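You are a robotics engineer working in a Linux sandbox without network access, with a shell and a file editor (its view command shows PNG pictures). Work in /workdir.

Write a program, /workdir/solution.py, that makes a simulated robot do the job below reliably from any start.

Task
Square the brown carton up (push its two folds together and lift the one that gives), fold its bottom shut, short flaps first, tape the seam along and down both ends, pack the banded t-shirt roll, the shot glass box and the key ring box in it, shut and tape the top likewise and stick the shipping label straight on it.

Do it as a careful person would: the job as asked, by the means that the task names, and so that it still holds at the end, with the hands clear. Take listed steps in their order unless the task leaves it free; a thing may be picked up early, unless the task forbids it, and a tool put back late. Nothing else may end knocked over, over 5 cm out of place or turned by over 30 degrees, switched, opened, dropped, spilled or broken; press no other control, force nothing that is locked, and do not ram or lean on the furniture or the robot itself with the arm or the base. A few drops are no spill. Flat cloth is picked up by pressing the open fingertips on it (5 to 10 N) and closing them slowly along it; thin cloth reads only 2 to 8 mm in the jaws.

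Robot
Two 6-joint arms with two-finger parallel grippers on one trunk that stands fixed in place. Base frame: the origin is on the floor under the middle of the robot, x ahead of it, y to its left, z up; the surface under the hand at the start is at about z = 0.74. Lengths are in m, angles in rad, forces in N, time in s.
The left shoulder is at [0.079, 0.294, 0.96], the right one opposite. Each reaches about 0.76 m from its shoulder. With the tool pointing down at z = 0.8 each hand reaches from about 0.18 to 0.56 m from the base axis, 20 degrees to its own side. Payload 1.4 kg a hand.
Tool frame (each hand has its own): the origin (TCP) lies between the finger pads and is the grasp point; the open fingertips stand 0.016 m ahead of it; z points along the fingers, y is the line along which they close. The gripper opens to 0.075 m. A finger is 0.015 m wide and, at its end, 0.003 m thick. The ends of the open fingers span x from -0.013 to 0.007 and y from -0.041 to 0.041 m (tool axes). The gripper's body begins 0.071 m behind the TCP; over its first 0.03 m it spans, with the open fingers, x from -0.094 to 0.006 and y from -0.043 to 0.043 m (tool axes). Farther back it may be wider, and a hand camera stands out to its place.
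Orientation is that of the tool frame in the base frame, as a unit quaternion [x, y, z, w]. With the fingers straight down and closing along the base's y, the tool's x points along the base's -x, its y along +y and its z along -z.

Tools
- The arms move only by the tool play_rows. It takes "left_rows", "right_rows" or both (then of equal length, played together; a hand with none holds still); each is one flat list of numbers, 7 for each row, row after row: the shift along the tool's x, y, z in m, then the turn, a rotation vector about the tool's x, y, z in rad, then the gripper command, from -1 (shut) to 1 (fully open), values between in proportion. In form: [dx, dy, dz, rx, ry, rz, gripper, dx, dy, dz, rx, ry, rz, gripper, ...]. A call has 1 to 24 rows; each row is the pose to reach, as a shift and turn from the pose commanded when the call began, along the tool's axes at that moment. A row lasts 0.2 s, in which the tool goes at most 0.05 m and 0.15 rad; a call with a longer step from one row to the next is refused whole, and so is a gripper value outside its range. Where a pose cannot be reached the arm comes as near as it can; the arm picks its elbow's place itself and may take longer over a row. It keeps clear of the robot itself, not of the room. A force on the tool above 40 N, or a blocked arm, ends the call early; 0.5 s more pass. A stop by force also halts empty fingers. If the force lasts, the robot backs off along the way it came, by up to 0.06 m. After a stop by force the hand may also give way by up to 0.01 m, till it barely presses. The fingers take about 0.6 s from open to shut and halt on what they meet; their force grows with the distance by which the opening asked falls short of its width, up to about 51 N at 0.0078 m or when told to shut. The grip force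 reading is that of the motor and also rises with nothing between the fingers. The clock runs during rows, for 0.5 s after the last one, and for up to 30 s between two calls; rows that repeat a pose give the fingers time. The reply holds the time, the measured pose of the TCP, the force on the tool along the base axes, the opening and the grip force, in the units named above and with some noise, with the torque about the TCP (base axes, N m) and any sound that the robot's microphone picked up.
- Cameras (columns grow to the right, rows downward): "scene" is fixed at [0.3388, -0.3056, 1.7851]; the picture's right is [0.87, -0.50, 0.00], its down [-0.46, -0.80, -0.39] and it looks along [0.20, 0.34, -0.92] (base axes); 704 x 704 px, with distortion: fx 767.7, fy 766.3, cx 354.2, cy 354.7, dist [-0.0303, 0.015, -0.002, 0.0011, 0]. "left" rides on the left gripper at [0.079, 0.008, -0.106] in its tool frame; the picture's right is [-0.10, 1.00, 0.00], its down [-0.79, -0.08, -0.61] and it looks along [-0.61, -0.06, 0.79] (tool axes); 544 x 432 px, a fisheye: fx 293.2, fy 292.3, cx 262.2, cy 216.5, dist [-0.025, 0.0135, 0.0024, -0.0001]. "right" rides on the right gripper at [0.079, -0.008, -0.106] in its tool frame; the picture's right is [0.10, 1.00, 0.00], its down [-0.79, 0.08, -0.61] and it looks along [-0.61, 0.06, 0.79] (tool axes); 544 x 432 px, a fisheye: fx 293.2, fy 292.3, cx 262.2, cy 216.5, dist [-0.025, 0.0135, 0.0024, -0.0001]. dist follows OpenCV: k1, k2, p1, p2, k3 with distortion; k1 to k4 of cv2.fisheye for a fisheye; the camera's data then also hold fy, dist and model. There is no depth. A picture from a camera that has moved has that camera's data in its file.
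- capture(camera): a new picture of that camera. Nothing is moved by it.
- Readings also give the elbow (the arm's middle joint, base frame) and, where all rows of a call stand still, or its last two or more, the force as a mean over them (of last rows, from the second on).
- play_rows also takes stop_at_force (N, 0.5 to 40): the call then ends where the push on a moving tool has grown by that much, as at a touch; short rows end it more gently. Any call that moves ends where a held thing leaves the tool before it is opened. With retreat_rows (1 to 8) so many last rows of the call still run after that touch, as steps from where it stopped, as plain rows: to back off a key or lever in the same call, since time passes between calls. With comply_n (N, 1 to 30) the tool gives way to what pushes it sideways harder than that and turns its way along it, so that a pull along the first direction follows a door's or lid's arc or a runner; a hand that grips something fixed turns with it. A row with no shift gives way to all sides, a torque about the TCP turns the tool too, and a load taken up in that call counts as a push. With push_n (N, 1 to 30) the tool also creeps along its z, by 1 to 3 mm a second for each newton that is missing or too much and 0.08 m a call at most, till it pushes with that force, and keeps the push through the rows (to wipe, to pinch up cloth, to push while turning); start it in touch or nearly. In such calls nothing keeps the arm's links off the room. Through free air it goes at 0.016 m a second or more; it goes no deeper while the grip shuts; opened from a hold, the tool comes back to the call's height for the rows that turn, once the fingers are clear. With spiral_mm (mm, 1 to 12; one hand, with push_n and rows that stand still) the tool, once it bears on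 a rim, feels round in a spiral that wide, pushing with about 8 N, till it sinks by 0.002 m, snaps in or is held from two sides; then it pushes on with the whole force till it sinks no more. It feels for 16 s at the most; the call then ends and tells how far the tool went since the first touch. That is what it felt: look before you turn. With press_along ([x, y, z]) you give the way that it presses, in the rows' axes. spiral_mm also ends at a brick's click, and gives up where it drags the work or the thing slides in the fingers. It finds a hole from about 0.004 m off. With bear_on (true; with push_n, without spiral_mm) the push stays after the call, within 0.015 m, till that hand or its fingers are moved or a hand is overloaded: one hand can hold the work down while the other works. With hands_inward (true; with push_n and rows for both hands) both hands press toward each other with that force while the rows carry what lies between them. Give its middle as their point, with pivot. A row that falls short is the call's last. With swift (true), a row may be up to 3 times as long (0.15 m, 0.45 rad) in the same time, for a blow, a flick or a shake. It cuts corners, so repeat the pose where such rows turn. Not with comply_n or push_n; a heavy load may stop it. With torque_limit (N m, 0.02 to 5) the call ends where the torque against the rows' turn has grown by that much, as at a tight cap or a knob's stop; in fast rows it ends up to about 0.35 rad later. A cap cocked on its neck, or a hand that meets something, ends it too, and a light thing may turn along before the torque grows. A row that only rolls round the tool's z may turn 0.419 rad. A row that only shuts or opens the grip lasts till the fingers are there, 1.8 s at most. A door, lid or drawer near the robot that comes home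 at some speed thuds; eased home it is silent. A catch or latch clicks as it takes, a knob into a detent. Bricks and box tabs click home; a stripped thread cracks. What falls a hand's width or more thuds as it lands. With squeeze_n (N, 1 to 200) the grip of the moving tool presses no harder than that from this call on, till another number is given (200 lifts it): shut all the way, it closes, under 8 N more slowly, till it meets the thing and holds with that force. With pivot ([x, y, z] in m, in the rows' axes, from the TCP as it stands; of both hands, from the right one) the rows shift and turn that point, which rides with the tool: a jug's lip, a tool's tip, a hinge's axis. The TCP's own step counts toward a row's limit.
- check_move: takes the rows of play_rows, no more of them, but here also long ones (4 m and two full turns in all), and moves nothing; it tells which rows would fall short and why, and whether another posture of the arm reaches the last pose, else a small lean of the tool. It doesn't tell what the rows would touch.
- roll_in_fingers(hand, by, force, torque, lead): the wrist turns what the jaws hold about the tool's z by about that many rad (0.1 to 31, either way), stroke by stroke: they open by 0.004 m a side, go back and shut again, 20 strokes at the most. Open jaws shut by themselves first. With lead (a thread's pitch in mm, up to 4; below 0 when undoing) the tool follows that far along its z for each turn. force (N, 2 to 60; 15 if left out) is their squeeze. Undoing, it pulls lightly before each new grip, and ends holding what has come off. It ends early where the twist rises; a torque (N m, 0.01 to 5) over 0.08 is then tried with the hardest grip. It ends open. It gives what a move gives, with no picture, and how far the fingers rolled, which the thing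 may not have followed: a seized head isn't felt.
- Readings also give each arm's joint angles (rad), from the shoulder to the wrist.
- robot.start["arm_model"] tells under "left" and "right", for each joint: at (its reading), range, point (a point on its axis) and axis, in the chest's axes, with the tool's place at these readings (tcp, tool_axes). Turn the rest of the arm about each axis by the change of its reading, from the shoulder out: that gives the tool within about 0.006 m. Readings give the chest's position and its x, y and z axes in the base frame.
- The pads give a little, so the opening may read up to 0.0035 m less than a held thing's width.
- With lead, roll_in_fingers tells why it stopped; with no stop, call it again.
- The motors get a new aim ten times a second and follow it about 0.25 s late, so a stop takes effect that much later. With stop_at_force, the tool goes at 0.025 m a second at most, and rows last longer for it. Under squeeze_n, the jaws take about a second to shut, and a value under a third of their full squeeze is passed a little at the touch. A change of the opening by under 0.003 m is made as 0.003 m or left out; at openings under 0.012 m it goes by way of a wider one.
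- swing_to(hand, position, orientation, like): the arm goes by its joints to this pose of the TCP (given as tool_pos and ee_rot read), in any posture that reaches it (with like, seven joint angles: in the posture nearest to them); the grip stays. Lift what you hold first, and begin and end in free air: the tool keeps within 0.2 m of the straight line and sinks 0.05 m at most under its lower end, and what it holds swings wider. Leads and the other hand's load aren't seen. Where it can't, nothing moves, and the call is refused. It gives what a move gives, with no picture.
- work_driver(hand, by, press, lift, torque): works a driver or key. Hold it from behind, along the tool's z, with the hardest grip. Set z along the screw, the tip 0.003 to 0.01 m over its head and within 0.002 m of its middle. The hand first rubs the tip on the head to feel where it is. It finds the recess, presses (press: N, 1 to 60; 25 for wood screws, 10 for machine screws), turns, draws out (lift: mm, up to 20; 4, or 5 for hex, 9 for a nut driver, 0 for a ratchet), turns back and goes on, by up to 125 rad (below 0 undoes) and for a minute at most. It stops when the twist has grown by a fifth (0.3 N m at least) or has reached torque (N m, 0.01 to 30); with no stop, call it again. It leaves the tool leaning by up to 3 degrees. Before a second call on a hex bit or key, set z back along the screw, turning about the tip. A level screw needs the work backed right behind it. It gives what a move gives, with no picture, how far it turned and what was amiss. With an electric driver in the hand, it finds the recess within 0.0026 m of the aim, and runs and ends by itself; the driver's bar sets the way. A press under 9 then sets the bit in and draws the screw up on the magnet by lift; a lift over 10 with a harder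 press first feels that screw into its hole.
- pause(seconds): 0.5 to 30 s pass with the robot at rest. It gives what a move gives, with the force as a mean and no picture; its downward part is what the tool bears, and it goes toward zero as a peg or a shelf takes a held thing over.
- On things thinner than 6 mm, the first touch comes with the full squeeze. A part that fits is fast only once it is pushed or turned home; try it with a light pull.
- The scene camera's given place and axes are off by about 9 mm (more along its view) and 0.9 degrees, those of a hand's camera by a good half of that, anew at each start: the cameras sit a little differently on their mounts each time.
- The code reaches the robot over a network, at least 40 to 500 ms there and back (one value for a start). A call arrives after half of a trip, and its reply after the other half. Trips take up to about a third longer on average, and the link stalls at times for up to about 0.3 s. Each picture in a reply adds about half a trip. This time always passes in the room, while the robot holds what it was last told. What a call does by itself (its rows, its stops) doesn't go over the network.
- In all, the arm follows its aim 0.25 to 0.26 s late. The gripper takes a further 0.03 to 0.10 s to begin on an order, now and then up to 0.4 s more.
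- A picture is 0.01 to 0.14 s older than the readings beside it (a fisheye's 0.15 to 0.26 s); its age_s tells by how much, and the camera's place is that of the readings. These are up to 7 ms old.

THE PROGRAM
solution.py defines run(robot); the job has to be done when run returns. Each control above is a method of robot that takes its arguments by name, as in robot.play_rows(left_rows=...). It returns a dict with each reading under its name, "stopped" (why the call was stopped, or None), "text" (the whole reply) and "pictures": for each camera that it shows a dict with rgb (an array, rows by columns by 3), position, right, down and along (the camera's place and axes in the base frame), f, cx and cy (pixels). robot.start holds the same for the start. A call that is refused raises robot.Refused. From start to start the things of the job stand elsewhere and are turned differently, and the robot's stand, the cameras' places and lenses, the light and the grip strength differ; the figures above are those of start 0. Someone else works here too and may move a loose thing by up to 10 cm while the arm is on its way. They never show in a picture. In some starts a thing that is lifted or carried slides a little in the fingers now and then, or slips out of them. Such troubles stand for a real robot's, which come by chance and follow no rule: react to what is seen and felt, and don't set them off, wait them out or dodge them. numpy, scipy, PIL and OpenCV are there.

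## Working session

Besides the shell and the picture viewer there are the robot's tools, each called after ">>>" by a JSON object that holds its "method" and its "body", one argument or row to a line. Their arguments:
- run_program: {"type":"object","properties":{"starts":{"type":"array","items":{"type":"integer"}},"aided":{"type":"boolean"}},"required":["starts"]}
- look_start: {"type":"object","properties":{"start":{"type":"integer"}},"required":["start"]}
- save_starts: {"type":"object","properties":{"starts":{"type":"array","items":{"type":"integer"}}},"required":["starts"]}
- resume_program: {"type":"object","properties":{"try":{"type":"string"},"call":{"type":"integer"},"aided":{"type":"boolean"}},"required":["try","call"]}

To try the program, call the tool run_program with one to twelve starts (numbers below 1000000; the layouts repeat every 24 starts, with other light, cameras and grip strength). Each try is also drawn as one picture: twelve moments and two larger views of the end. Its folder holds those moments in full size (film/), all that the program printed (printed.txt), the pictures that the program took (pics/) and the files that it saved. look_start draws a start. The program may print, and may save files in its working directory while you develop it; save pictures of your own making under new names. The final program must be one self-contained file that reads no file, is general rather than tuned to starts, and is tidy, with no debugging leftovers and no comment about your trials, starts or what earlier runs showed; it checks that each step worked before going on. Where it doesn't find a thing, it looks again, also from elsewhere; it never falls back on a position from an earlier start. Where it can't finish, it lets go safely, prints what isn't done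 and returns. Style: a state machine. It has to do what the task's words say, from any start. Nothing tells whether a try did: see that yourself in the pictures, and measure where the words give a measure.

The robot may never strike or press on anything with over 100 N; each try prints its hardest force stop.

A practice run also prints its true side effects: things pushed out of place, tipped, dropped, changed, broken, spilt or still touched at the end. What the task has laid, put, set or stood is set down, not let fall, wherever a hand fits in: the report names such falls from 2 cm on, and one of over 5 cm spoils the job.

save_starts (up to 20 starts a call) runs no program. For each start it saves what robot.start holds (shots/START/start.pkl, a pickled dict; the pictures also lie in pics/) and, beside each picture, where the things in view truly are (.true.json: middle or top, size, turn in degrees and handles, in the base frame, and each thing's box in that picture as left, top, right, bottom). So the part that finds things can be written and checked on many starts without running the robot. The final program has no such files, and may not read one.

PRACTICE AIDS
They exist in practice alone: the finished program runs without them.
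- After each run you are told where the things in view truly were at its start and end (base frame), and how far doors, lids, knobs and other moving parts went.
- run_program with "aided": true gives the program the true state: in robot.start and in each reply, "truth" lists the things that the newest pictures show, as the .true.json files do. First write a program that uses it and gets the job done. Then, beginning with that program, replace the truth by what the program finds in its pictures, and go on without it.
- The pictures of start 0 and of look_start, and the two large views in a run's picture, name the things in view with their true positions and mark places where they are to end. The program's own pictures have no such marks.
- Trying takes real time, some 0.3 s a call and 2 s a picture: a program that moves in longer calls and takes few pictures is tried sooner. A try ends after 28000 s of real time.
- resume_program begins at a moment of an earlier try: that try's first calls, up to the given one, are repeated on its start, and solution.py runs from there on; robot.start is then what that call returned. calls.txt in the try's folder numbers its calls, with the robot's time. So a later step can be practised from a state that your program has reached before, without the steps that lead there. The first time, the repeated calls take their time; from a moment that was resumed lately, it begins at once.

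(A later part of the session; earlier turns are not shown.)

```bash
cd /workdir; cat src/5_eyes.py
```

```text
# ------------------------------------------------------------------------------------------------------------ seeing

def polish(score, start, steps, halvings=4):
    """Climbs from a start to the nearest peak of a score that takes many rows of parameters at once."""
    best, steps = np.array(start, float), np.array(steps, float)
    stencil = grid(*[(0, -1, 1)] * len(best))
    for _ in range(60):
        tries = best + stencil * steps
        scores = score(tries)
        k = int(np.argmax(scores))
        best = tries[k]
        if k == 0:
            steps, halvings = steps / 2, halvings - 1
            if halvings < 0:
                break
    return best, float(scores[k])


def placed(points, spots):
    """Points of a thing's own frame for each row (x, y, yaw) of spots."""
    x, y, yaw = (spots[:, i, None] for i in range(3))
    a, b, z = points.T
    return np.stack([x + a * cos(yaw) - b * sin(yaw), y + a * sin(yaw) + b * cos(yaw), z + 0 * x], -1)


class Look:
    """How a thing looks from above: points of its top, in its own frame but at their true heights, and their tones.
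    Points that stand for the table around it also have the direction that leads away from it."""

    def __init__(self, points, colours, cell=0.004, outward=None):
        self.points, self.tones, self.cell, self.outward = points, colours, cell, outward

    @classmethod
    def painted(cls, spacing, *patches):
        """Patches painted one over the other, each (colour, height, x0, x1, y0, y1) or (colour, height, x, y, radius),
        in mm. A colour of None leaves the patch out, and TABLE_GREY stands for the table."""
        ticks = np.arange(-260 + spacing / 2, 260, spacing)
        points = grid(ticks, ticks, [0])
        colours, (x, y, _) = np.zeros((len(points), 4)), points.T
        for colour, height, *shape in patches:
            if len(shape) == 3:
                inside = np.hypot(x - shape[0], y - shape[1]) <= shape[2]
            else:
                inside = (shape[0] <= x) & (x <= shape[1]) & (shape[2] <= y) & (y <= shape[3])
            colours[inside], points[inside, 2] = (*colour, 1) if colour else 0, height
        used = colours[:, 3] > 0
        soft = cv2.GaussianBlur(colours.reshape(len(ticks), -1, 4), (0, 0), 1.1 / spacing).reshape(-1, 4)[used]
        points, on_thing = points[used] / 1000, (colours[used, :3] != TABLE_GREY).any(1)
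        flat = points * [1, 1, 0]
        outward = flat - flat[on_thing][KDTree(flat[on_thing]).query(flat)[1]]
        return cls(points + TABLE * UP, tones(soft[:, :3] / soft[:, 3:]), max(0.004, 0.002 * spacing),
                   outward / (np.linalg.norm(outward, axis=1, keepdims=True) + 1e-9))

    def likeness(self, view, points, shown=slice(None)):
        """How well the picture matches at each set of places for the points: 1 if fully, 0 if not at all."""
        seen, wanted = view.sample(view.tones, points[..., shown, :]), self.tones[shown]
        seen, wanted = seen - seen.mean(-2, keepdims=True), wanted - wanted.mean(0)
        return 2 * (seen * wanted).sum((-1, -2)) / ((seen ** 2).sum((-1, -2)) + (wanted ** 2).sum())

    def candidates(self, view, low, high, count=5):
        """The spots between two corners where the thing is most likely to lie."""
        n = int(np.linalg.norm(self.points[:, :2], axis=1).max() / self.cell) + 1
        xs, ys = (np.arange(a - n * self.cell, b + n * self.cell, self.cell / 2) for a, b in zip(low, high))
        plan = view.sample(view.tones, grid(xs, ys, [np.median(self.points[:, 2])])).reshape(len(xs), len(ys), 3)
        plan = cv2.resize(plan, None, fx=0.5, fy=0.5, interpolation=cv2.INTER_AREA)
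        yaws, scores = np.arange(0, 360, 10), []
        for yaw in yaws:
            cells = tuple(np.round(placed(self.points, np.array([[0, 0, yaw]]))[0, :, :2] / self.cell).astype(int).T + n)
            mask, pattern = np.zeros((2 * n + 1,) * 2, np.float32), np.zeros((2 * n + 1,) * 2 + (3,), np.float32)
            np.add.at(mask, cells, 1 / len(self.points))
            np.add.at(pattern, cells, (self.tones - self.tones.mean(0)) / len(self.points))
            means = [cv2.matchTemplate(image, mask, cv2.TM_CCORR) for image in (*cv2.split(plan), (plan ** 2).sum(-1))]
            spread = means[3] - sum(mean ** 2 for mean in means[:3])
            scores.append(2 * cv2.matchTemplate(plan, pattern, cv2.TM_CCORR) / (spread + self.tones.var(0).sum()))
        scores, spots = np.array(scores), []
        for _ in range(count):
            k, i, j = np.unravel_index(np.argmax(scores), scores.shape)
            spots.append((low[0] + i * self.cell, low[1] + j * self.cell, yaws[k]))
            scores[np.abs(wrapped(yaws - yaws[k])) < 60, max(i - 5, 0):i + 6, max(j - 5, 0):j + 6] = -1
        return np.array(spots)

    def fit(self, view, spot, least_shown):
        """The spot (x, y, yaw) nearby that matches best, and its likeness, if enough of the thing's middle is in sight."""
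        ray = rot(UP, -spot[2]) @ (view.eye - [*spot[:2], TABLE])
        past_sides = np.abs(self.outward @ ray / ray[2]) * (self.points[:, 2] - TABLE)
        points, radii = self.points + self.outward * past_sides[:, None], np.linalg.norm(self.points[:, :2], axis=1)
        shown = view.shows(placed(points, np.array([spot]))[0])
        if min(shown[radii < 0.075].mean(), shown.mean() + 0.3) < least_shown:
            return None, -1.0
        steps = self.cell * np.array([1, 1, np.degrees(1 / radii.mean())])
        return polish(lambda spots: self.likeness(view, placed(points, spots), shown), spot, steps, 5)

    def find(self, view, low=(0.18, -0.55), high=(0.78, 0.62)):
        return max((self.fit(view, spot, 0.88) for spot in self.candidates(view, low, high)), key=lambda match: match[1])


TABLE_GREY, WHITE, DARK, RED, AMBER, BROWN = (140, 140, 140), (190, 190, 190), (42, 43, 47), (160, 52, 48), (150, 95, 42), (150, 116, 80)
BLUES = (125, 160, 175), (85, 132, 162), (62, 98, 145), (50, 62, 108)
LOOKS = {
    "t-shirt roll": Look.painted(2.5, (TABLE_GREY, 20, -88, 88, -39, 39), (None, 0, -81, 81, -32, 32), (DARK, 36, -73, 73, -22, 22),
                         ((190, 150, 105), 38, -25, 25, -22, 22), ((215, 210, 210), 40, -16, 16, -11, 11), ((220, 125, 70), 40, 0, 0, 9)),
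    "shot glass box": Look.painted(1.5, (WHITE, 45, -43, 43, -21, 21), ((125, 125, 128), 45, 11, 36, 1, 9), ((120, 120, 123), 45, 8, 40, -9, -2),
                           *[(blue, 45, x, 10.4 - 7.2 * k + 1.7 * cos(24 * (x + 30 + 2.4 * k)), 2) for x in range(-35, -1) for k, blue in enumerate(BLUES)]),
    "key ring box": Look.painted(1.5, ((200, 165, 190), 26, -44, 44, -24, 24), ((195, 90, 145), 26, -17, 0, 16), ((205, 175, 75), 26, -17, 0, 6),
                         ((135, 112, 132), 26, 15, 38, 1, 11), ((135, 112, 132), 26, 13, 40, -11, -1)),
    GUN: Look.painted(3, (TABLE_GREY, 25, -75, 55, -33, 33), (None, 0, -68, 60, -22, 22), (RED, 44, -58, 58, -10, 10), (AMBER, 53, 127, 27, 52),
              (RED, 55, 127, 27, 37), (DARK, 56, 234, -33, 10)),
    LABEL: Look.painted(2, (DARK, 75, -30, 80, -56, 56), (WHITE, 75, -57, 57, -38, 38), ((115, 115, 115), 75, -45, -21, -26, 26),
                ((155, 155, 155), 75, 10, 50, -15, 33))}
FLAT_LOOK = Look.painted(4, (TABLE_GREY, 5, -205, 205, -147, 147), (BROWN, 8, -182, 182, -125, 125), ((70, 55, 40), 10, 28, 32, -122, -52),
                 ((70, 55, 40), 10, 28, 32, 52, 122))


PRINT_LOOK = Look.painted(1.5, (WHITE, 0, -38, 36, -34, 34), ((115, 115, 115), 0, -38, -21, -26, 26),
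                          *[((140, 140, 140), 0, x - 1.6, x + 1.6, low, 31) for x, low in ((-6, -30), (3, -32), (14, -10), (21, -30), (28, -6))])


def find_thing(view, name, was=None):
    """The pose of a loose thing, within a hand's length of where it was if that is given."""
    spot, likeness = LOOKS[name].find(view, *([] if was is None else [was[:2, 3] - 0.15, was[:2, 3] + 0.15]))
    return level(spot[0], spot[1], HEIGHTS.get(name, TABLE), spot[2]) if likeness > 0.74 else None


def still_there(view, name, place):
    """Whether the part of a thing that is in sight shows at the given place."""
    spot, likeness = LOOKS[name].fit(view, (*place[:2, 3], yaw_of(place)), 0.4)
    return likeness > 0.62 and near(level(spot[0], spot[1], place[2, 3], spot[2]), place, 0.008, 6)


def find_flat(view):
    spot, likeness = FLAT_LOOK.find(view, (0.25, -0.2), (0.68, 0.3))
    return lying(*spot, FLAT_SHEAR) if likeness > 0.5 else None


def label_error(view, frame):
    """How the label's print is shifted and turned from a frame in its plane."""
    frame = frame @ pose(-TABLE * UP)
    shown = ~view.outside(apply(frame, PRINT_LOOK.points))

    def likeness(spots):
        return PRINT_LOOK.likeness(view, apply(frame, placed(PRINT_LOOK.points, spots)), shown)

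    if shown.mean() < 0.8:
        return None
    spots = grid(np.arange(-0.018, 0.019, 0.002), np.arange(-0.02, 0.021, 0.008), range(-20, 21, 4))
    spot, score = polish(likeness, spots[np.argmax(likeness(spots))], (0.001, 0.002, 1))
    note("label print", 1000 * spot[:2], spot[2], score)
    return level(*spot[:2], 0, spot[2]) if score > 0.4 and np.abs(spot[:2]).max() < 0.024 else None


def gun_grip(view, tool):
    """The grip on the gun, which may have slid and turned between the pads, from the amber roll under the hand's camera."""
    gun, ring = tool @ inv(TAPE_GRIP), np.array([heading(a) for a in range(0, 360, 6)])

    def slip(x, y, turn):
        return pose(TAPE_GRIP[:3, 3] + [x, y, 0], rot(Y, turn)) @ pose(-TAPE_GRIP[:3, 3])

    def contrast(slips, width):
        circles = ROLL_TOP + ring[:, None] * np.array([[0.0535 - width], [0.0535 + width]])
        points = np.array([apply(gun @ slip(*numbers), circles) for numbers in slips])
        step, shown = np.diff(view.sample(view.tones, points), axis=-2)[..., 0, :], ~view.outside(points, 12).any(-1)
        return (np.clip(np.abs(step[..., 0]) - step[..., 2], -0.3, 0.6) * shown).sum(-1) / (shown.sum(-1) + 3)

    slips = grid(np.linspace(-0.018, 0.018, 13), (-0.002, 0.001), range(-15, 16, 3))
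    best = slips[np.argmax(contrast(slips, 0.002))]
    for width in (0.001, 0.0005, 0.00025):
        best = polish(lambda tries: contrast(tries, width), best, (width, width, 1000 * width), 3)[0]
    if contrast([best], 0.001)[0] < 0.36:
        raise Trouble("the tape gun does not sit in the hand as it should")
    return inv(slip(*best)) @ TAPE_GRIP


def clutter_map(views, boxes):
    """For each cell of the table, the distance to the nearest cell that no view shows bare or under one of the boxes."""
    cells = grid(*[corner + MAP_CELL * np.arange(n) for corner, n in zip(MAP_CORNER, MAP_SHAPE)], [TABLE])
    bare, known = np.zeros(len(cells), bool), np.zeros(len(cells), bool)
    for view in views:
        light = cv2.GaussianBlur(np.log(view.rgb.astype(np.float32).mean(-1) + 8), (0, 0), 1.0)
        slope = np.hypot(cv2.Sobel(light, -1, 1, 0), cv2.Sobel(light, -1, 0, 1)) / 8
        shown, brightness = view.shows(cells), view.sample(light, cells)
        smooth = shown & (view.sample(cv2.dilate(slope, np.ones((3, 3))), cells) < 0.09)
        bare |= smooth & (brightness > np.percentile(brightness[smooth], 70) - 0.85)
        known |= np.any([view.behind(cells, shape, 0.014) for shape in boxes], 0) & ~view.outside(cells)
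    free = (bare | known | (cells[:, 0] < TABLE_EDGE + 0.02)).reshape(MAP_SHAPE).astype(np.uint8)
    _, islands, sizes, _ = cv2.connectedComponentsWithStats(1 - free)
    free[sizes[islands, cv2.CC_STAT_AREA] < 12] = 1
    return cv2.distanceTransform(free, cv2.DIST_L2, 5) * MAP_CELL
```

```bash
cd /workdir; cat src/8_job.py | sed -n 1,420p
```

```text
# ---------------------------------------------------------------------------------------------------- poses for steps

# Joint angles at which a hand's camera sees the table from many sides.
CALIBRATION_POSTURES = np.array([(-0.1, -0.8, 2.3, 0.7, 1.4, -1.3), (1.2, 0.6, 1.6, 1.0, 2.2, -1.2), (1.1, 0.6, 1.8, 0.7, 2.7, -0.7),
                                 (0.7, 0.4, 1.3, 1.0, 2.0, 1.0), (0.6, 0.6, 1.5, 0.8, 1.2, 1.4), (0.1, 0.0, 2.7, -0.6, 0.7, 1.1),
                                 (0.0, 0.5, 1.8, 1.2, 0.8, 1.5), (-0.5, 0.8, 1.4, 1.3, 0.8, 0.5)])
LATCH_SPOT, TAPE_SPOT = (0.37, 0.06, 73), (0.43, 0.012, 23)
FLATS = [lying(*spot, FLAT_SHEAR) for spot in grid(np.arange(0.42, 0.471, 0.01), np.arange(-0.04, 0.121, 0.02), range(60, 86, 5))]
CARTON_AREA = [box(level(x, y, TABLE, yaw), [-0.11, -0.08, 0], [0.11, 0.08, 0.25]) for x, y, yaw in (LATCH_SPOT, TAPE_SPOT, (0.36, 0.04, 5))]
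SPADE_JAWS, HOLD_JAWS = 0.05, 0.07

# The carton's way while it is turned over: the place and yaw of the axis, the turn about it and the left hand's slope.
ROLL_WAY = np.array([(0.40, -0.03, 0.94, 20, 0, 10), (0.38, -0.03, 0.99, 16, 45, 3), (0.37, -0.01, 1.02, 12, 90, 3),
                     (0.39, 0.02, 0.98, 4, 135, -14), (0.37, 0.04, 0.91, 5, 180, -20), (0.36, 0.04, 0.835, 5, 180, -33)])


def top_grip(height, lean=0, flip=0, tilt=0, along=0.0):
    """The grip on a good from above, across its width, in the good's frame."""
    return pose([along, 0, height], rot(UP, flip) @ rot(X, tilt) @ rot(Y, lean) @ DOWN)


def packing_grip(good, flip):
    return top_grip(good.grip_height, 7, flip) @ pose([0.008, 0, 0])


def carry_grip(lean):
    """The grip on the gun's handle that reaches it wherever it lies, in the gun's frame."""
    return pose([0.03, 0, -0.004], axes_zx([sin(lean), 0, -cos(lean)], -X))


def crease_frame(carton):
    """The frame on the table under the crease that the right wall turns about: x to the far end, y to the left fold."""
    crease = apply(carton.frame, [-HALF_LONG + HALF_WIDE * sin(carton.shear), 0, 0])
    return level(crease[0], crease[1], TABLE, yaw_of(carton.frame) - 90)


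def pin_pose(C, x, z, lean=22):
    """The shut left fingers at the near edge of the lowest flap."""
    return C @ tip([x, 0.11, z], axes_zx([sin(lean), 0, -cos(lean)], Y))


def spade_pose(C, angle, radius=None, along=-0.07):
    """The right hand's lower finger under the right wall, when that has risen by the angle."""
    radius = radius or max(0.136 - 0.0004 * angle, 0.128)
    place = [along, -radius * cos(angle) - 0.002 * sin(angle), 0.001 + radius * sin(angle)]
    axes = rot(UP, max(-15 - yaw_of(C), 0) * cos(angle / 2) ** 2) @ axes_zx([0, 1.4, -1], -X)
    return C @ tip(place, axes, FINGERTIP - np.sign(axes[2, 1]) * SPADE_JAWS / 2 * Y)


def pinch_pose(flap, along, lean, flip, depth=0.062, askew=0):
    """The pinch on a flap's free edge."""
    return flap @ pose([along, 0, depth], rot(X, askew) @ axes_zy([sin(lean), 0, -cos(lean)], flip * Y))


def on_flap(carton, k, angle, along, radius=0.058, off=0.004):
    """The place just outside a flap that is folded in by the angle."""
    return apply(carton.flap(k, angle), [along, -off, radius])


def flap_push(carton, k, angle, force):
    """A push that folds a flap, kept steep so that it does not shove the carton away."""
    return force * (0.6 * cos(angle) * carton.hinge(k)[:3, 1] - UP)


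def hold_pose(S, place, across, pitch):
    """The open right fingers astride the seam, in the frame S of the carton's top."""
    axes = axes_zx([cos(across) * cos(pitch), sin(across) * cos(pitch), -sin(pitch)], -heading(across))
    return S @ tip(place, axes, FINGERTIP + 0.007 * X)


def label_spot(carton):
    """The frame in which the label is to lie: along the carton's top, a little beside the seam."""
    return raised(carton.frame, HALF_HIGH) @ pose([0, 0.022, 0])


def wiper_pose(S, s, y, z=0.0):
    return S @ tip([s, y, z], axes_zx([-0.1, -0.7, -1], Y))


def nip_pose(L, place, pitch, askew, flip, jaws=0.0):
    """The tip of the lower finger at a place in a label's frame, with the jaws one above the other."""
    return L @ tip(place, rot(Y, pitch) @ axes_zy(heading(askew), flip * UP), FINGERTIP - flip * jaws / 2 * Y)


# ------------------------------------------------------------------------------------------------------------ taping

class Stroke:
    """One stroke of the tape gun, whose roller finds the carton's top, walls and edges by feel.

    The roller's places are given in the frame S of the carton's top: s along the seam, z above the top, y beside the seam."""

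    WAY_IN = ((-0.03, 0.045, 85, 0.11), (-0.075, 0.035, 94, 0.052), (-0.125, 0.027, 94, 0.025, 5), (-0.141, 0, 94, 0.012, 5))
    ROUND_EDGE = ((0, -0.007), (0, -0.002), (0, 0.001), (0, 0.004), (0, 0.007), (0.001, 0.009), (0.002, 0.011), (0.004, 0.012),
                  (0.006, 0.014), (0.009, 0.015), (0.012, 0.016), (0.013, 0.017), (0.013, 0.017))

    def __init__(self, arm, eyes, S):
        self.arm, self.eyes, self.S, self.along = arm, eyes, S, S[:3, 0]
        self.grip, self.sounds, self.top, self.near_wall = raised(arm.held.grip, 0.004), arm.rig.sounds, 0.0, None

    def pose(self, s, z, slope, y=0.0, lean=0):
        """The hand's pose with the gun's handle raised by the slope and leaning to +y."""
        x_axis, y_axis = -X * cos(slope) - UP * sin(slope), -X * sin(slope) + UP * cos(slope)
        axes = rot(X, -lean) @ np.column_stack([x_axis, y_axis, np.cross(x_axis, y_axis)])
        return self.S @ tip([s, y, self.top + z], axes, ROLLER) @ self.grip

    def move(self, places, push=None, **pace):
        self.arm.move([self.pose(*place) for place in places], push, **pace)

    def roller(self):
        s, _, z = apply(inv(self.S) @ self.arm.at @ inv(self.grip), ROLLER)
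        return s, z - self.top

    def check_grip(self):
        seen = gun_grip(self.eyes.hand(self.arm), self.arm.at)
        if np.linalg.norm(apply(self.grip @ inv(seen), ROLLER) - ROLLER) > 0.006:
            self.grip = seen

    def expect(self, rips, on_top=False):
        """Makes sure that tape has been heard to come off the roll, and has not snapped."""
        note("roller", 1000 * np.array(self.roller()), self.sounds.count("rip"))
        if on_top and abs(self.roller()[1] - ROLLER_RADIUS) > 0.008:
            raise Trouble("the roller does not run on the carton")
        if "snap" in self.sounds or self.sounds.count("rip") < rips:
            raise Trouble("the tape does not take hold")

    def up_near_end(self):
        self.check_grip()
        self.move([self.WAY_IN[1], (-0.075, 0.006, 94, 0.052)], [ORIGIN, -4 * UP], step=0.006, hold=2)
        self.top = self.roller()[1] - ROLLER_RADIUS
        note("top", self.top)
        # The hanging gun strains the wrist. So the way down ends with a small rise and the push with a lean, which let friction bear a part.
        beside_wall = [(-0.141, z, 94, -0.004, 5) for z in (-0.044, -0.044, -0.04, -0.036)]
        self.move([*self.WAY_IN[1:], *beside_wall], ORIGIN, step=0.02)
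        self.check_grip()
        self.sounds.clear()
        push = 4 * self.along
        self.move([(-0.11, -0.036, 94, -0.004, 5)] * 5, [push] * 3 + [push + lean * self.S[:3, 1] for lean in (0.6, 1.2)], step=0.006, hold=1)
        check("wall", self.S)
        self.expect(0)
        wall = self.near_wall = self.roller()[0]
        for higher in (0, 0.006):
            edge = [(wall + s, z + higher, 94, 0, 5) for s, z in self.ROUND_EDGE]
            self.move([*edge, (wall + 0.021, ROLLER_RADIUS, 95, 0, 4)], [push + 0.5 * UP, *[2.5 * self.along] * (len(edge) - 1), -5.5 * UP], step=0.006)
            note("  edge", 1000 * (self.roller() - np.array([wall, 0])))
            if self.roller()[1] > 0.005:
                break
        else:
            raise Trouble("the roller does not get over the edge")
        self.move([(wall + 0.055, ROLLER_RADIUS, 98)], step=0.008)
        check("top", self.S)
        self.expect(3, on_top=True)

    def along_seam(self):
        self.check_grip()
        self.move([(0.0, ROLLER_RADIUS, 90), (0.06, ROLLER_RADIUS + 0.005, 50)], step=0.01, turn=3.5)
        check("mid", self.S)
        self.expect(6, on_top=True)

    def down_far_end(self):
        self.check_grip()
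        self.move([(self.near_wall + 0.195, ROLLER_RADIUS + 0.007, 42)], step=0.01, turn=3.5)
        z = self.roller()[1]
        for s in self.near_wall + np.arange(0.2, 0.28, 0.005):
            self.move([(s, z, 42)])
            if self.roller()[1] < z - 0.005:
                break
        note("far edge", s - self.near_wall)
        self.move([(self.roller()[0], z - 0.025, 42)], -5 * self.along, step=0.005)
        wall, laid = self.roller()[0], self.sounds.count("rip")
        self.move([(wall, z - 0.012, 42)], step=0.005)
        self.move([(wall, z - 0.03, 42), (wall, z - 0.054, 42)], -5 * self.along - 1.5 * UP, step=0.006)
        check("down", self.S)
        self.expect(laid + 1)
        z = self.roller()[1]
        self.move([(wall + 0.01, z, 45), (wall + 0.045, z + 0.01, 55), (wall + 0.035, 0.05, 60)], ORIGIN, step=0.012)
        note("sounds", Counter(self.sounds))

    def withdraw(self):
        """After a setback: takes the gun off the wall or top that it is at, and up above the carton."""
        s, z = self.roller()
        if self.arm.opening < HANDLE_WIDTH / 2:
            return
        if s < -0.09:
            self.move([(-0.141, min(z, 0), 94, 0.012, 5), *self.WAY_IN[::-1]], ORIGIN, step=0.02)
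        else:
            off = moved(self.arm.at, max(0.15 - s, 0) * (z < 0 < s - 0.09) * self.along)
            self.arm.move([off, raised(off, 0.05 - z)], ORIGIN, step=0.015)


# --------------------------------------------------------------------------------------------------------------- job

class Job(Bench):
    """The state machine. Each state looks at how things stand, does one step, checks it and names the next state."""

    TRIES = 4
    STEPS = ("square the carton up", "fold and tape the bottom", "pack the goods", "fold and tape the top",
             "put the tape gun back", "stick the label on")
    AFTER_SETBACK = {"prise": "place_flat", "square_up": "place_flat", "stand_up": "place_flat", "fold_short": "close", "latch": "close",
                     "shut_long": "close", "tape": "close"}

    def __init__(self, robot):
        super().__init__(robot)
        self.state, self.steps_done, self.setbacks = "calibrate", 0, Counter()
        self.gun_home = self.gun_stand = self.opening_area = None
        self.to_park, self.to_pack = list(GOODS), list(GOODS)

    def run(self):
        while self.state:
            try:
                self.step()
            except Trouble as trouble:
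                print(f"{self.state}: {trouble}")
                self.let_go()
                key = (self.state, self.steps_done, len(self.to_park), len(self.to_pack))
                self.setbacks[key] += 1
                if self.setbacks[key] >= self.TRIES:
                    print("Not done: " + "; ".join(self.STEPS[self.steps_done:]))
                    return
                self.state = self.AFTER_SETBACK.get(self.state, self.state)

    def step(self):
        if self.left.held or self.right.held:
            raise Trouble("a hand is not free")
        self.state = getattr(self, self.state)()

    def calibrate(self):
        """Works out how far the arms and cameras are off, from how the hands' cameras see the things on the table."""
        for arm in self.arms:
            self.rest(arm, 55)
        scene, hand_views = self.eyes.scene(), []
        places = {name: T for name in LOOKS if (T := find_thing(scene, name)) is not None}
        if flat := find_flat(scene):
            places[CARTON] = level(*flat.frame[:3, 3], yaw_of(flat.frame))
        for arm in self.arms:
            for T in Links(arm.side).forward(CALIBRATION_POSTURES)[0]:
                self.travel(arm, T, 0.0, 0.015)
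                arm.move(T, hold=1)
                view = self.eyes.hand(arm)
                hand_views.append((arm.side, arm.read, view))
            self.rest(arm, 55)
        marks, after = landmarks(scene, places), self.eyes.scene()
        unmoved = [(middle, look) for middle, look in marks if look.likeness(after, look.points + middle * [1, 1, 0]) > 0.85]
        if len(unmoved) < max(len(marks) - 2, 5):
            raise Trouble("the things have moved meanwhile")
        self.eyes.calibration = calibrated(scene, unmoved, hand_views)
        for arm in self.arms:
            arm.adopt(self.eyes.calibration.links[arm.side])
        return "survey"

    def survey(self):
        """Finds all things, maps the clutter, and picks the places for opening the carton and for the tape gun."""
        for arm in self.arms:
            self.rest(arm, 55)
        table, view = grid(np.linspace(0.22, 0.72, 11), np.linspace(-0.42, 0.52, 19), [TABLE + 0.02]), self.eyes.scene()
        carton, places = find_flat(view) or self.search(CARTON, find_flat, table[np.abs(table[:, 1] - 0.05) < 0.2]), {}
        for name in LOOKS:
            places[name] = find_thing(view, name)
            if places[name] is None:
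                side = 1 if name == GUN or (name in GOODS and GOODS[name].hand == "left") else -1
                places[name] = self.search(name, lambda other: find_thing(other, name), table[side * table[:, 1] > 0])
        self.carton, self.places, self.gun_home = carton, places, places[GUN]
        corners = ((self.left, 0.55, 0.44), (self.left, 0.3, 0.36), (self.right, 0.3, -0.36))
        self.clutter = clutter_map([view, *(self.peer(arm, np.array([x, y, TABLE])) for arm, x, y in corners)], self.room().boxes)
        grips = [[TAPE_GRIP], [carry_grip(lean) for lean in (15, 25, 35)]]
        spots = grid(np.arange(0.34, 0.59, 0.015), np.arange(0.15, 0.37, 0.015), np.arange(50, 101, 10))
        self.gun_stand = self.free_spot(GUN, spots, level(0.47, 0.26, GUN_HEIGHT, 70), self.left, grips, Room(CARTON_AREA, self.clutter))
        flat = max(FLATS, key=lambda flat: self.opening_room(flat, self.room(CARTON, *GOODS)))
        self.opening_area = [flat.boxes()[0], box(crease_frame(flat), [-0.09, -0.27, 0], [0.05, 0, 0.02])]
        return "park"

    def park(self):
        """Moves the next good out of the area that the carton and the gun need."""
        if not self.to_park:
            return "place_flat"
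        name = self.to_park[0]
        good = GOODS[name]
        arm, tool, packing = getattr(self, good.hand), hand_balls(jaws_for(name)), [packing_grip(good, flip) for flip in (0, 180)]
        room = Room(self.room(name).boxes + CARTON_AREA + self.opening_area + thing_boxes(GUN, self.gun_stand), self.clutter)

        def grip_for(place):
            def poses(*option):
                return [backed(place @ top_grip(good.grip_height, *option), back) for back in (0, 0.065)]

            options = itertools.product(range(-50, 51, 10), (0, 180), (0, -10, 10, -18, 18), (0, -0.022, 0.022))
            return top_grip(good.grip_height, *choose(arm, poses, options, self.room(name), tool,
                                                      lambda lean, flip, tilt, along: 0.004 * abs(lean) + 0.012 * abs(tilt) + 4 * abs(along)))

        place = self.find(name)
        packable = max(ease(arm, [place @ grip, raised(place @ grip, 0.07)], room, tool) for grip in packing) > 0.15
        if not packable or room.distances(box_points(thing_boxes(name, place)[0], 4)).min() < 0.025:
            grip = self.pick_up(name, arm, grip_for)
            spots = grid(np.arange(0.24, 0.62, 0.02), arm.side * np.arange(0.18, 0.6, 0.02), np.arange(-180, 180, 15))
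            liked = level(0.27, arm.side * 0.32, TABLE, 0 if grip[0, 0] < 0 else 180)
            self.set_down(arm, self.free_spot(name, spots, liked, arm, [[grip], packing], room))
        self.to_park.pop(0)
        return "park"

    def opening_room(self, flat, room):
        """How much room the hands and the walls have if the flat carton is opened where it is (1 for a comfortable amount)."""
        C = crease_frame(flat)
        pins = [pin_pose(C, -0.139, 0.025, 33), pin_pose(C, -0.12, -0.012)]
        spades = [spade_pose(C, 0, 0.172), spade_pose(C, 5, 0.18), spade_pose(C, 5, 0.175, -0.03), spade_pose(C, 140, along=-0.03)]
        hand = room.clearances(self.right, self.right.solve(spades)[0], hand_balls(SPADE_JAWS))[:, 1 + len(STAND):].min()
        walls = np.vstack([box_points(flat.boxes()[0], 8), apply(C, grid(np.linspace(-0.125, 0.125, 8), [0.26], [0.05]))])
        return min(self.left.reach(pins).min() / 0.2, self.right.reach(spades).min() / 0.2, hand / 0.02 + 0.5, room.distances(walls).min() / 0.025)

    def slide_flat(self, goal):
        """One stroke of two pressing fingertips that takes the flat carton toward a goal, by 50 degrees at most."""
        yaw = yaw_of(self.carton.frame)
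        turn = wrapped(yaw_of(goal) - yaw)
        stroke = turn / np.ceil(max(abs(turn), 1) / 50)
        start, end = level(*self.carton.frame[:2, 3], TABLE, yaw), level(*goal[:2, 3], TABLE, yaw + stroke)
        room, outline = self.room(CARTON), grid(np.linspace(-0.18, 0.18, 9), np.linspace(-0.125, 0.125, 7), [0.005])

        def way_by(dx, dy, late):
            middle = level(*(start[:2, 3] + end[:2, 3]) / 2 + [dx, dy], TABLE, yaw + late * stroke)
            last = end if stroke == turn else moved(end, [dx, dy, 0])
            return [blend(A, B, t) for A, B in ((start, middle), (middle, last)) for t in (0.34, 0.67, 1)]

        def cost(option):
            points = np.array([apply(T, outline) for T in way_by(*option)])
            clear = np.minimum(room.distances(points).min((1, 2)), points[..., 0].min(1) - 0.165)
            return np.hypot(*option[:2]) + 0.02 * abs(option[2] - 0.5) + 5 * np.maximum(0.012 - clear, 0).sum()

        way = way_by(*min(itertools.product((0, -0.02, 0.02, 0.04), np.arange(-0.06, 0.061, 0.02), (0.5, 0.1, 0.9)), key=cost))

        def finger_way(arm):
            spot = rot(UP, 90 - yaw - stroke / 2) @ [arm.side * 0.105, 0, 0]

            def poses(lean):
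                return [tip(apply(T, spot), axes_zx([sin(lean), -0.25 * arm.side, -cos(lean)], -X)) for T in (start, *way)]

            return poses(*choose(arm, poses, grid(range(-10, 41, 5)), room, hand_balls(0), lambda lean: 0.004 * abs(lean)))

        fingers = {arm: finger_way(arm) for arm in self.arms}
        for arm, poses in fingers.items():
            self.travel(arm, raised(poses[0], 0.045), 0.0)
        self.rig.go({arm: [raised(poses[0], 0.006)] * 2 for arm, poses in fingers.items()}, step=0.008, hold=1,
                    push=dict.fromkeys(self.arms, [ORIGIN, -5 * UP]))
        self.rig.go({arm: [raised(T, arm.at[2, 3] - T[2, 3]) for T in poses[1:]] for arm, poses in fingers.items()}, step=0.012, hold=1,
                    push={arm: 2 * unit(np.diff(np.array(poses)[:, :3, 3], axis=0) + 1e-6) - 5 * UP for arm, poses in fingers.items()})
        self.rig.go({arm: [arm.at, raised(arm.at, 0.045)] for arm in self.arms}, step=0.02, push=dict.fromkeys(self.arms, ORIGIN))
        self.carton = lying(*way[-1][:2, 3], yaw_of(way[-1]), FLAT_SHEAR)

    def place_flat(self):
        """Slides the flat carton to where it can be opened, with its bottom end toward the robot."""
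        for _ in range(8):
            carton = self.find_carton()
            if carton.standing:
                return "fetch_gun"
            if carton.shear < 78:
                return "square_up" if carton.shear > 15 else "stand_up"
            now, *rooms = np.minimum([self.opening_room(flat, self.room(CARTON)) for flat in (carton, *FLATS)], 1.3)
            note("opening room", now, max(rooms))
            if now > min(max(rooms) - 0.35, 0.8) and 53 < yaw_of(carton.frame) < 92:
                return "prise"
            self.slide_flat(FLATS[np.argmax([room - np.dot(apart(flat.frame, carton.frame), (1, 0.003)) for flat, room in zip(FLATS, rooms)])].frame)
        raise Trouble("the flat carton does not follow the fingers")

    def prise(self):
        """Pins the lowest flap by the ledge that juts out, then pushes the right fold toward the left one and lifts it."""
        left, right, C = self.left, self.right, crease_frame(self.carton)
        feel = {left: pin_pose(C, -0.139, 0), right: spade_pose(C, 0, 0.172)}
        for arm, jaws in zip(self.arms, (0.0, SPADE_JAWS)):
            self.travel(arm, raised(feel[arm], 0.025), jaws, 0.015)
        self.rig.go({arm: raised(T, -0.007) for arm, T in feel.items()}, step=0.005, hold=1)
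        floor = {arm: arm.at[2, 3] - T[2, 3] for arm, T in feel.items()}
        hover = {left: raised(feel[left], floor[left] + 0.004), right: raised(feel[right], floor[right] + 0.002)}
        self.rig.go(hover, step=0.005)
        for arm, T in hover.items():
            arm.settle(T, 2)
        left.move(moved(left.goal, 0.018 * C[:3, 0]), step=0.003)
        note("slid", left.at[2, 3] - feel[left][2, 3] - floor[left])
        ledge = moved(left.goal, 0.003 * C[:3, 0] - 0.005 * UP)
        left.move([ledge, ledge], [ORIGIN, 3 * C[:3, 0] - 12 * UP], step=0.003, hold=1)
        note("ledge", left.at[2, 3] - feel[left][2, 3] - floor[left], list(floor.values()), apply(inv(C) @ left.at, FINGERTIP))
        if left.at[2, 3] - feel[left][2, 3] - floor[left] > 0.0048:
            raise Trouble("the fingers have missed the ledge")

        def spade(angle):
            return raised(spade_pose(C, angle), (floor[right] + 0.001) * cos(angle))

        right.move(spade(0), step=0.004)
        right.move([spade(a) for a in range(2, 25, 2)])
        note("lag", right.at[:3, 3] - right.goal[:3, 3])
        if right.goal[2, 3] - right.at[2, 3] < 0.007:
            raise Trouble("the fold rises without the walls opening")
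        right.move([spade(a) for a in range(26, 47, 2)], hold=2)
        check("up")
        right.move([spade(a) for a in range(40, 4, -5)] + [spade_pose(C, 5, 0.18)], step=0.02)
        self.unpin()
        self.carton = lying(*apply(C, [0.005, HALF_LONG - HALF_WIDE * sin(77), 0])[:2], yaw_of(C) + 90, 77.0)
        check("prised")
        return "square_up"

    def unpin(self):
        self.left.move([self.left.at, raised(backed(self.left.at, 0.03), 0.005)], ORIGIN, step=0.01)

    def square_up(self):
        """Pins the lowest flap further in and takes the walls well past square, from where they spring back to it."""
        left, right, C = self.left, self.right, crease_frame(self.carton)
        risen = np.clip(82 - self.carton.shear, 3, 50)

        def spade(angle, radius=None):
            return spade_pose(C, angle, radius, -0.03)

        self.travel(left, pin_pose(C, -0.139, 0.025, 33), 0.0, 0.015)
        self.travel(right, spade(risen, 0.177), SPADE_JAWS, 0.015)
        pin = pin_pose(C, -0.111, 0, 33)
        left.move([pin_pose(C, -0.135, 0.013, 33), raised(pin, 0.013), pin, pin], [ORIGIN] * 3 + [-15 * UP], step=0.005, hold=1)
        note("pin", left.at[2, 3] - pin[2, 3])
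        right.move(spade(risen), step=0.01)
        right.move([spade(a) for a in np.linspace(risen, 140, 30)], hold=4)
        check("over")
        right.move([spade(a) for a in range(135, 54, -10)] + [spade(45, 0.16)])
        self.unpin()
        self.carton = lying(*apply(C, [0, HALF_LONG, 0])[:2], yaw_of(C) + 90, 4.0)
        if abs(self.find_carton().shear) > 15:
            raise Trouble("the carton has not stayed square")
        return "stand_up"
```

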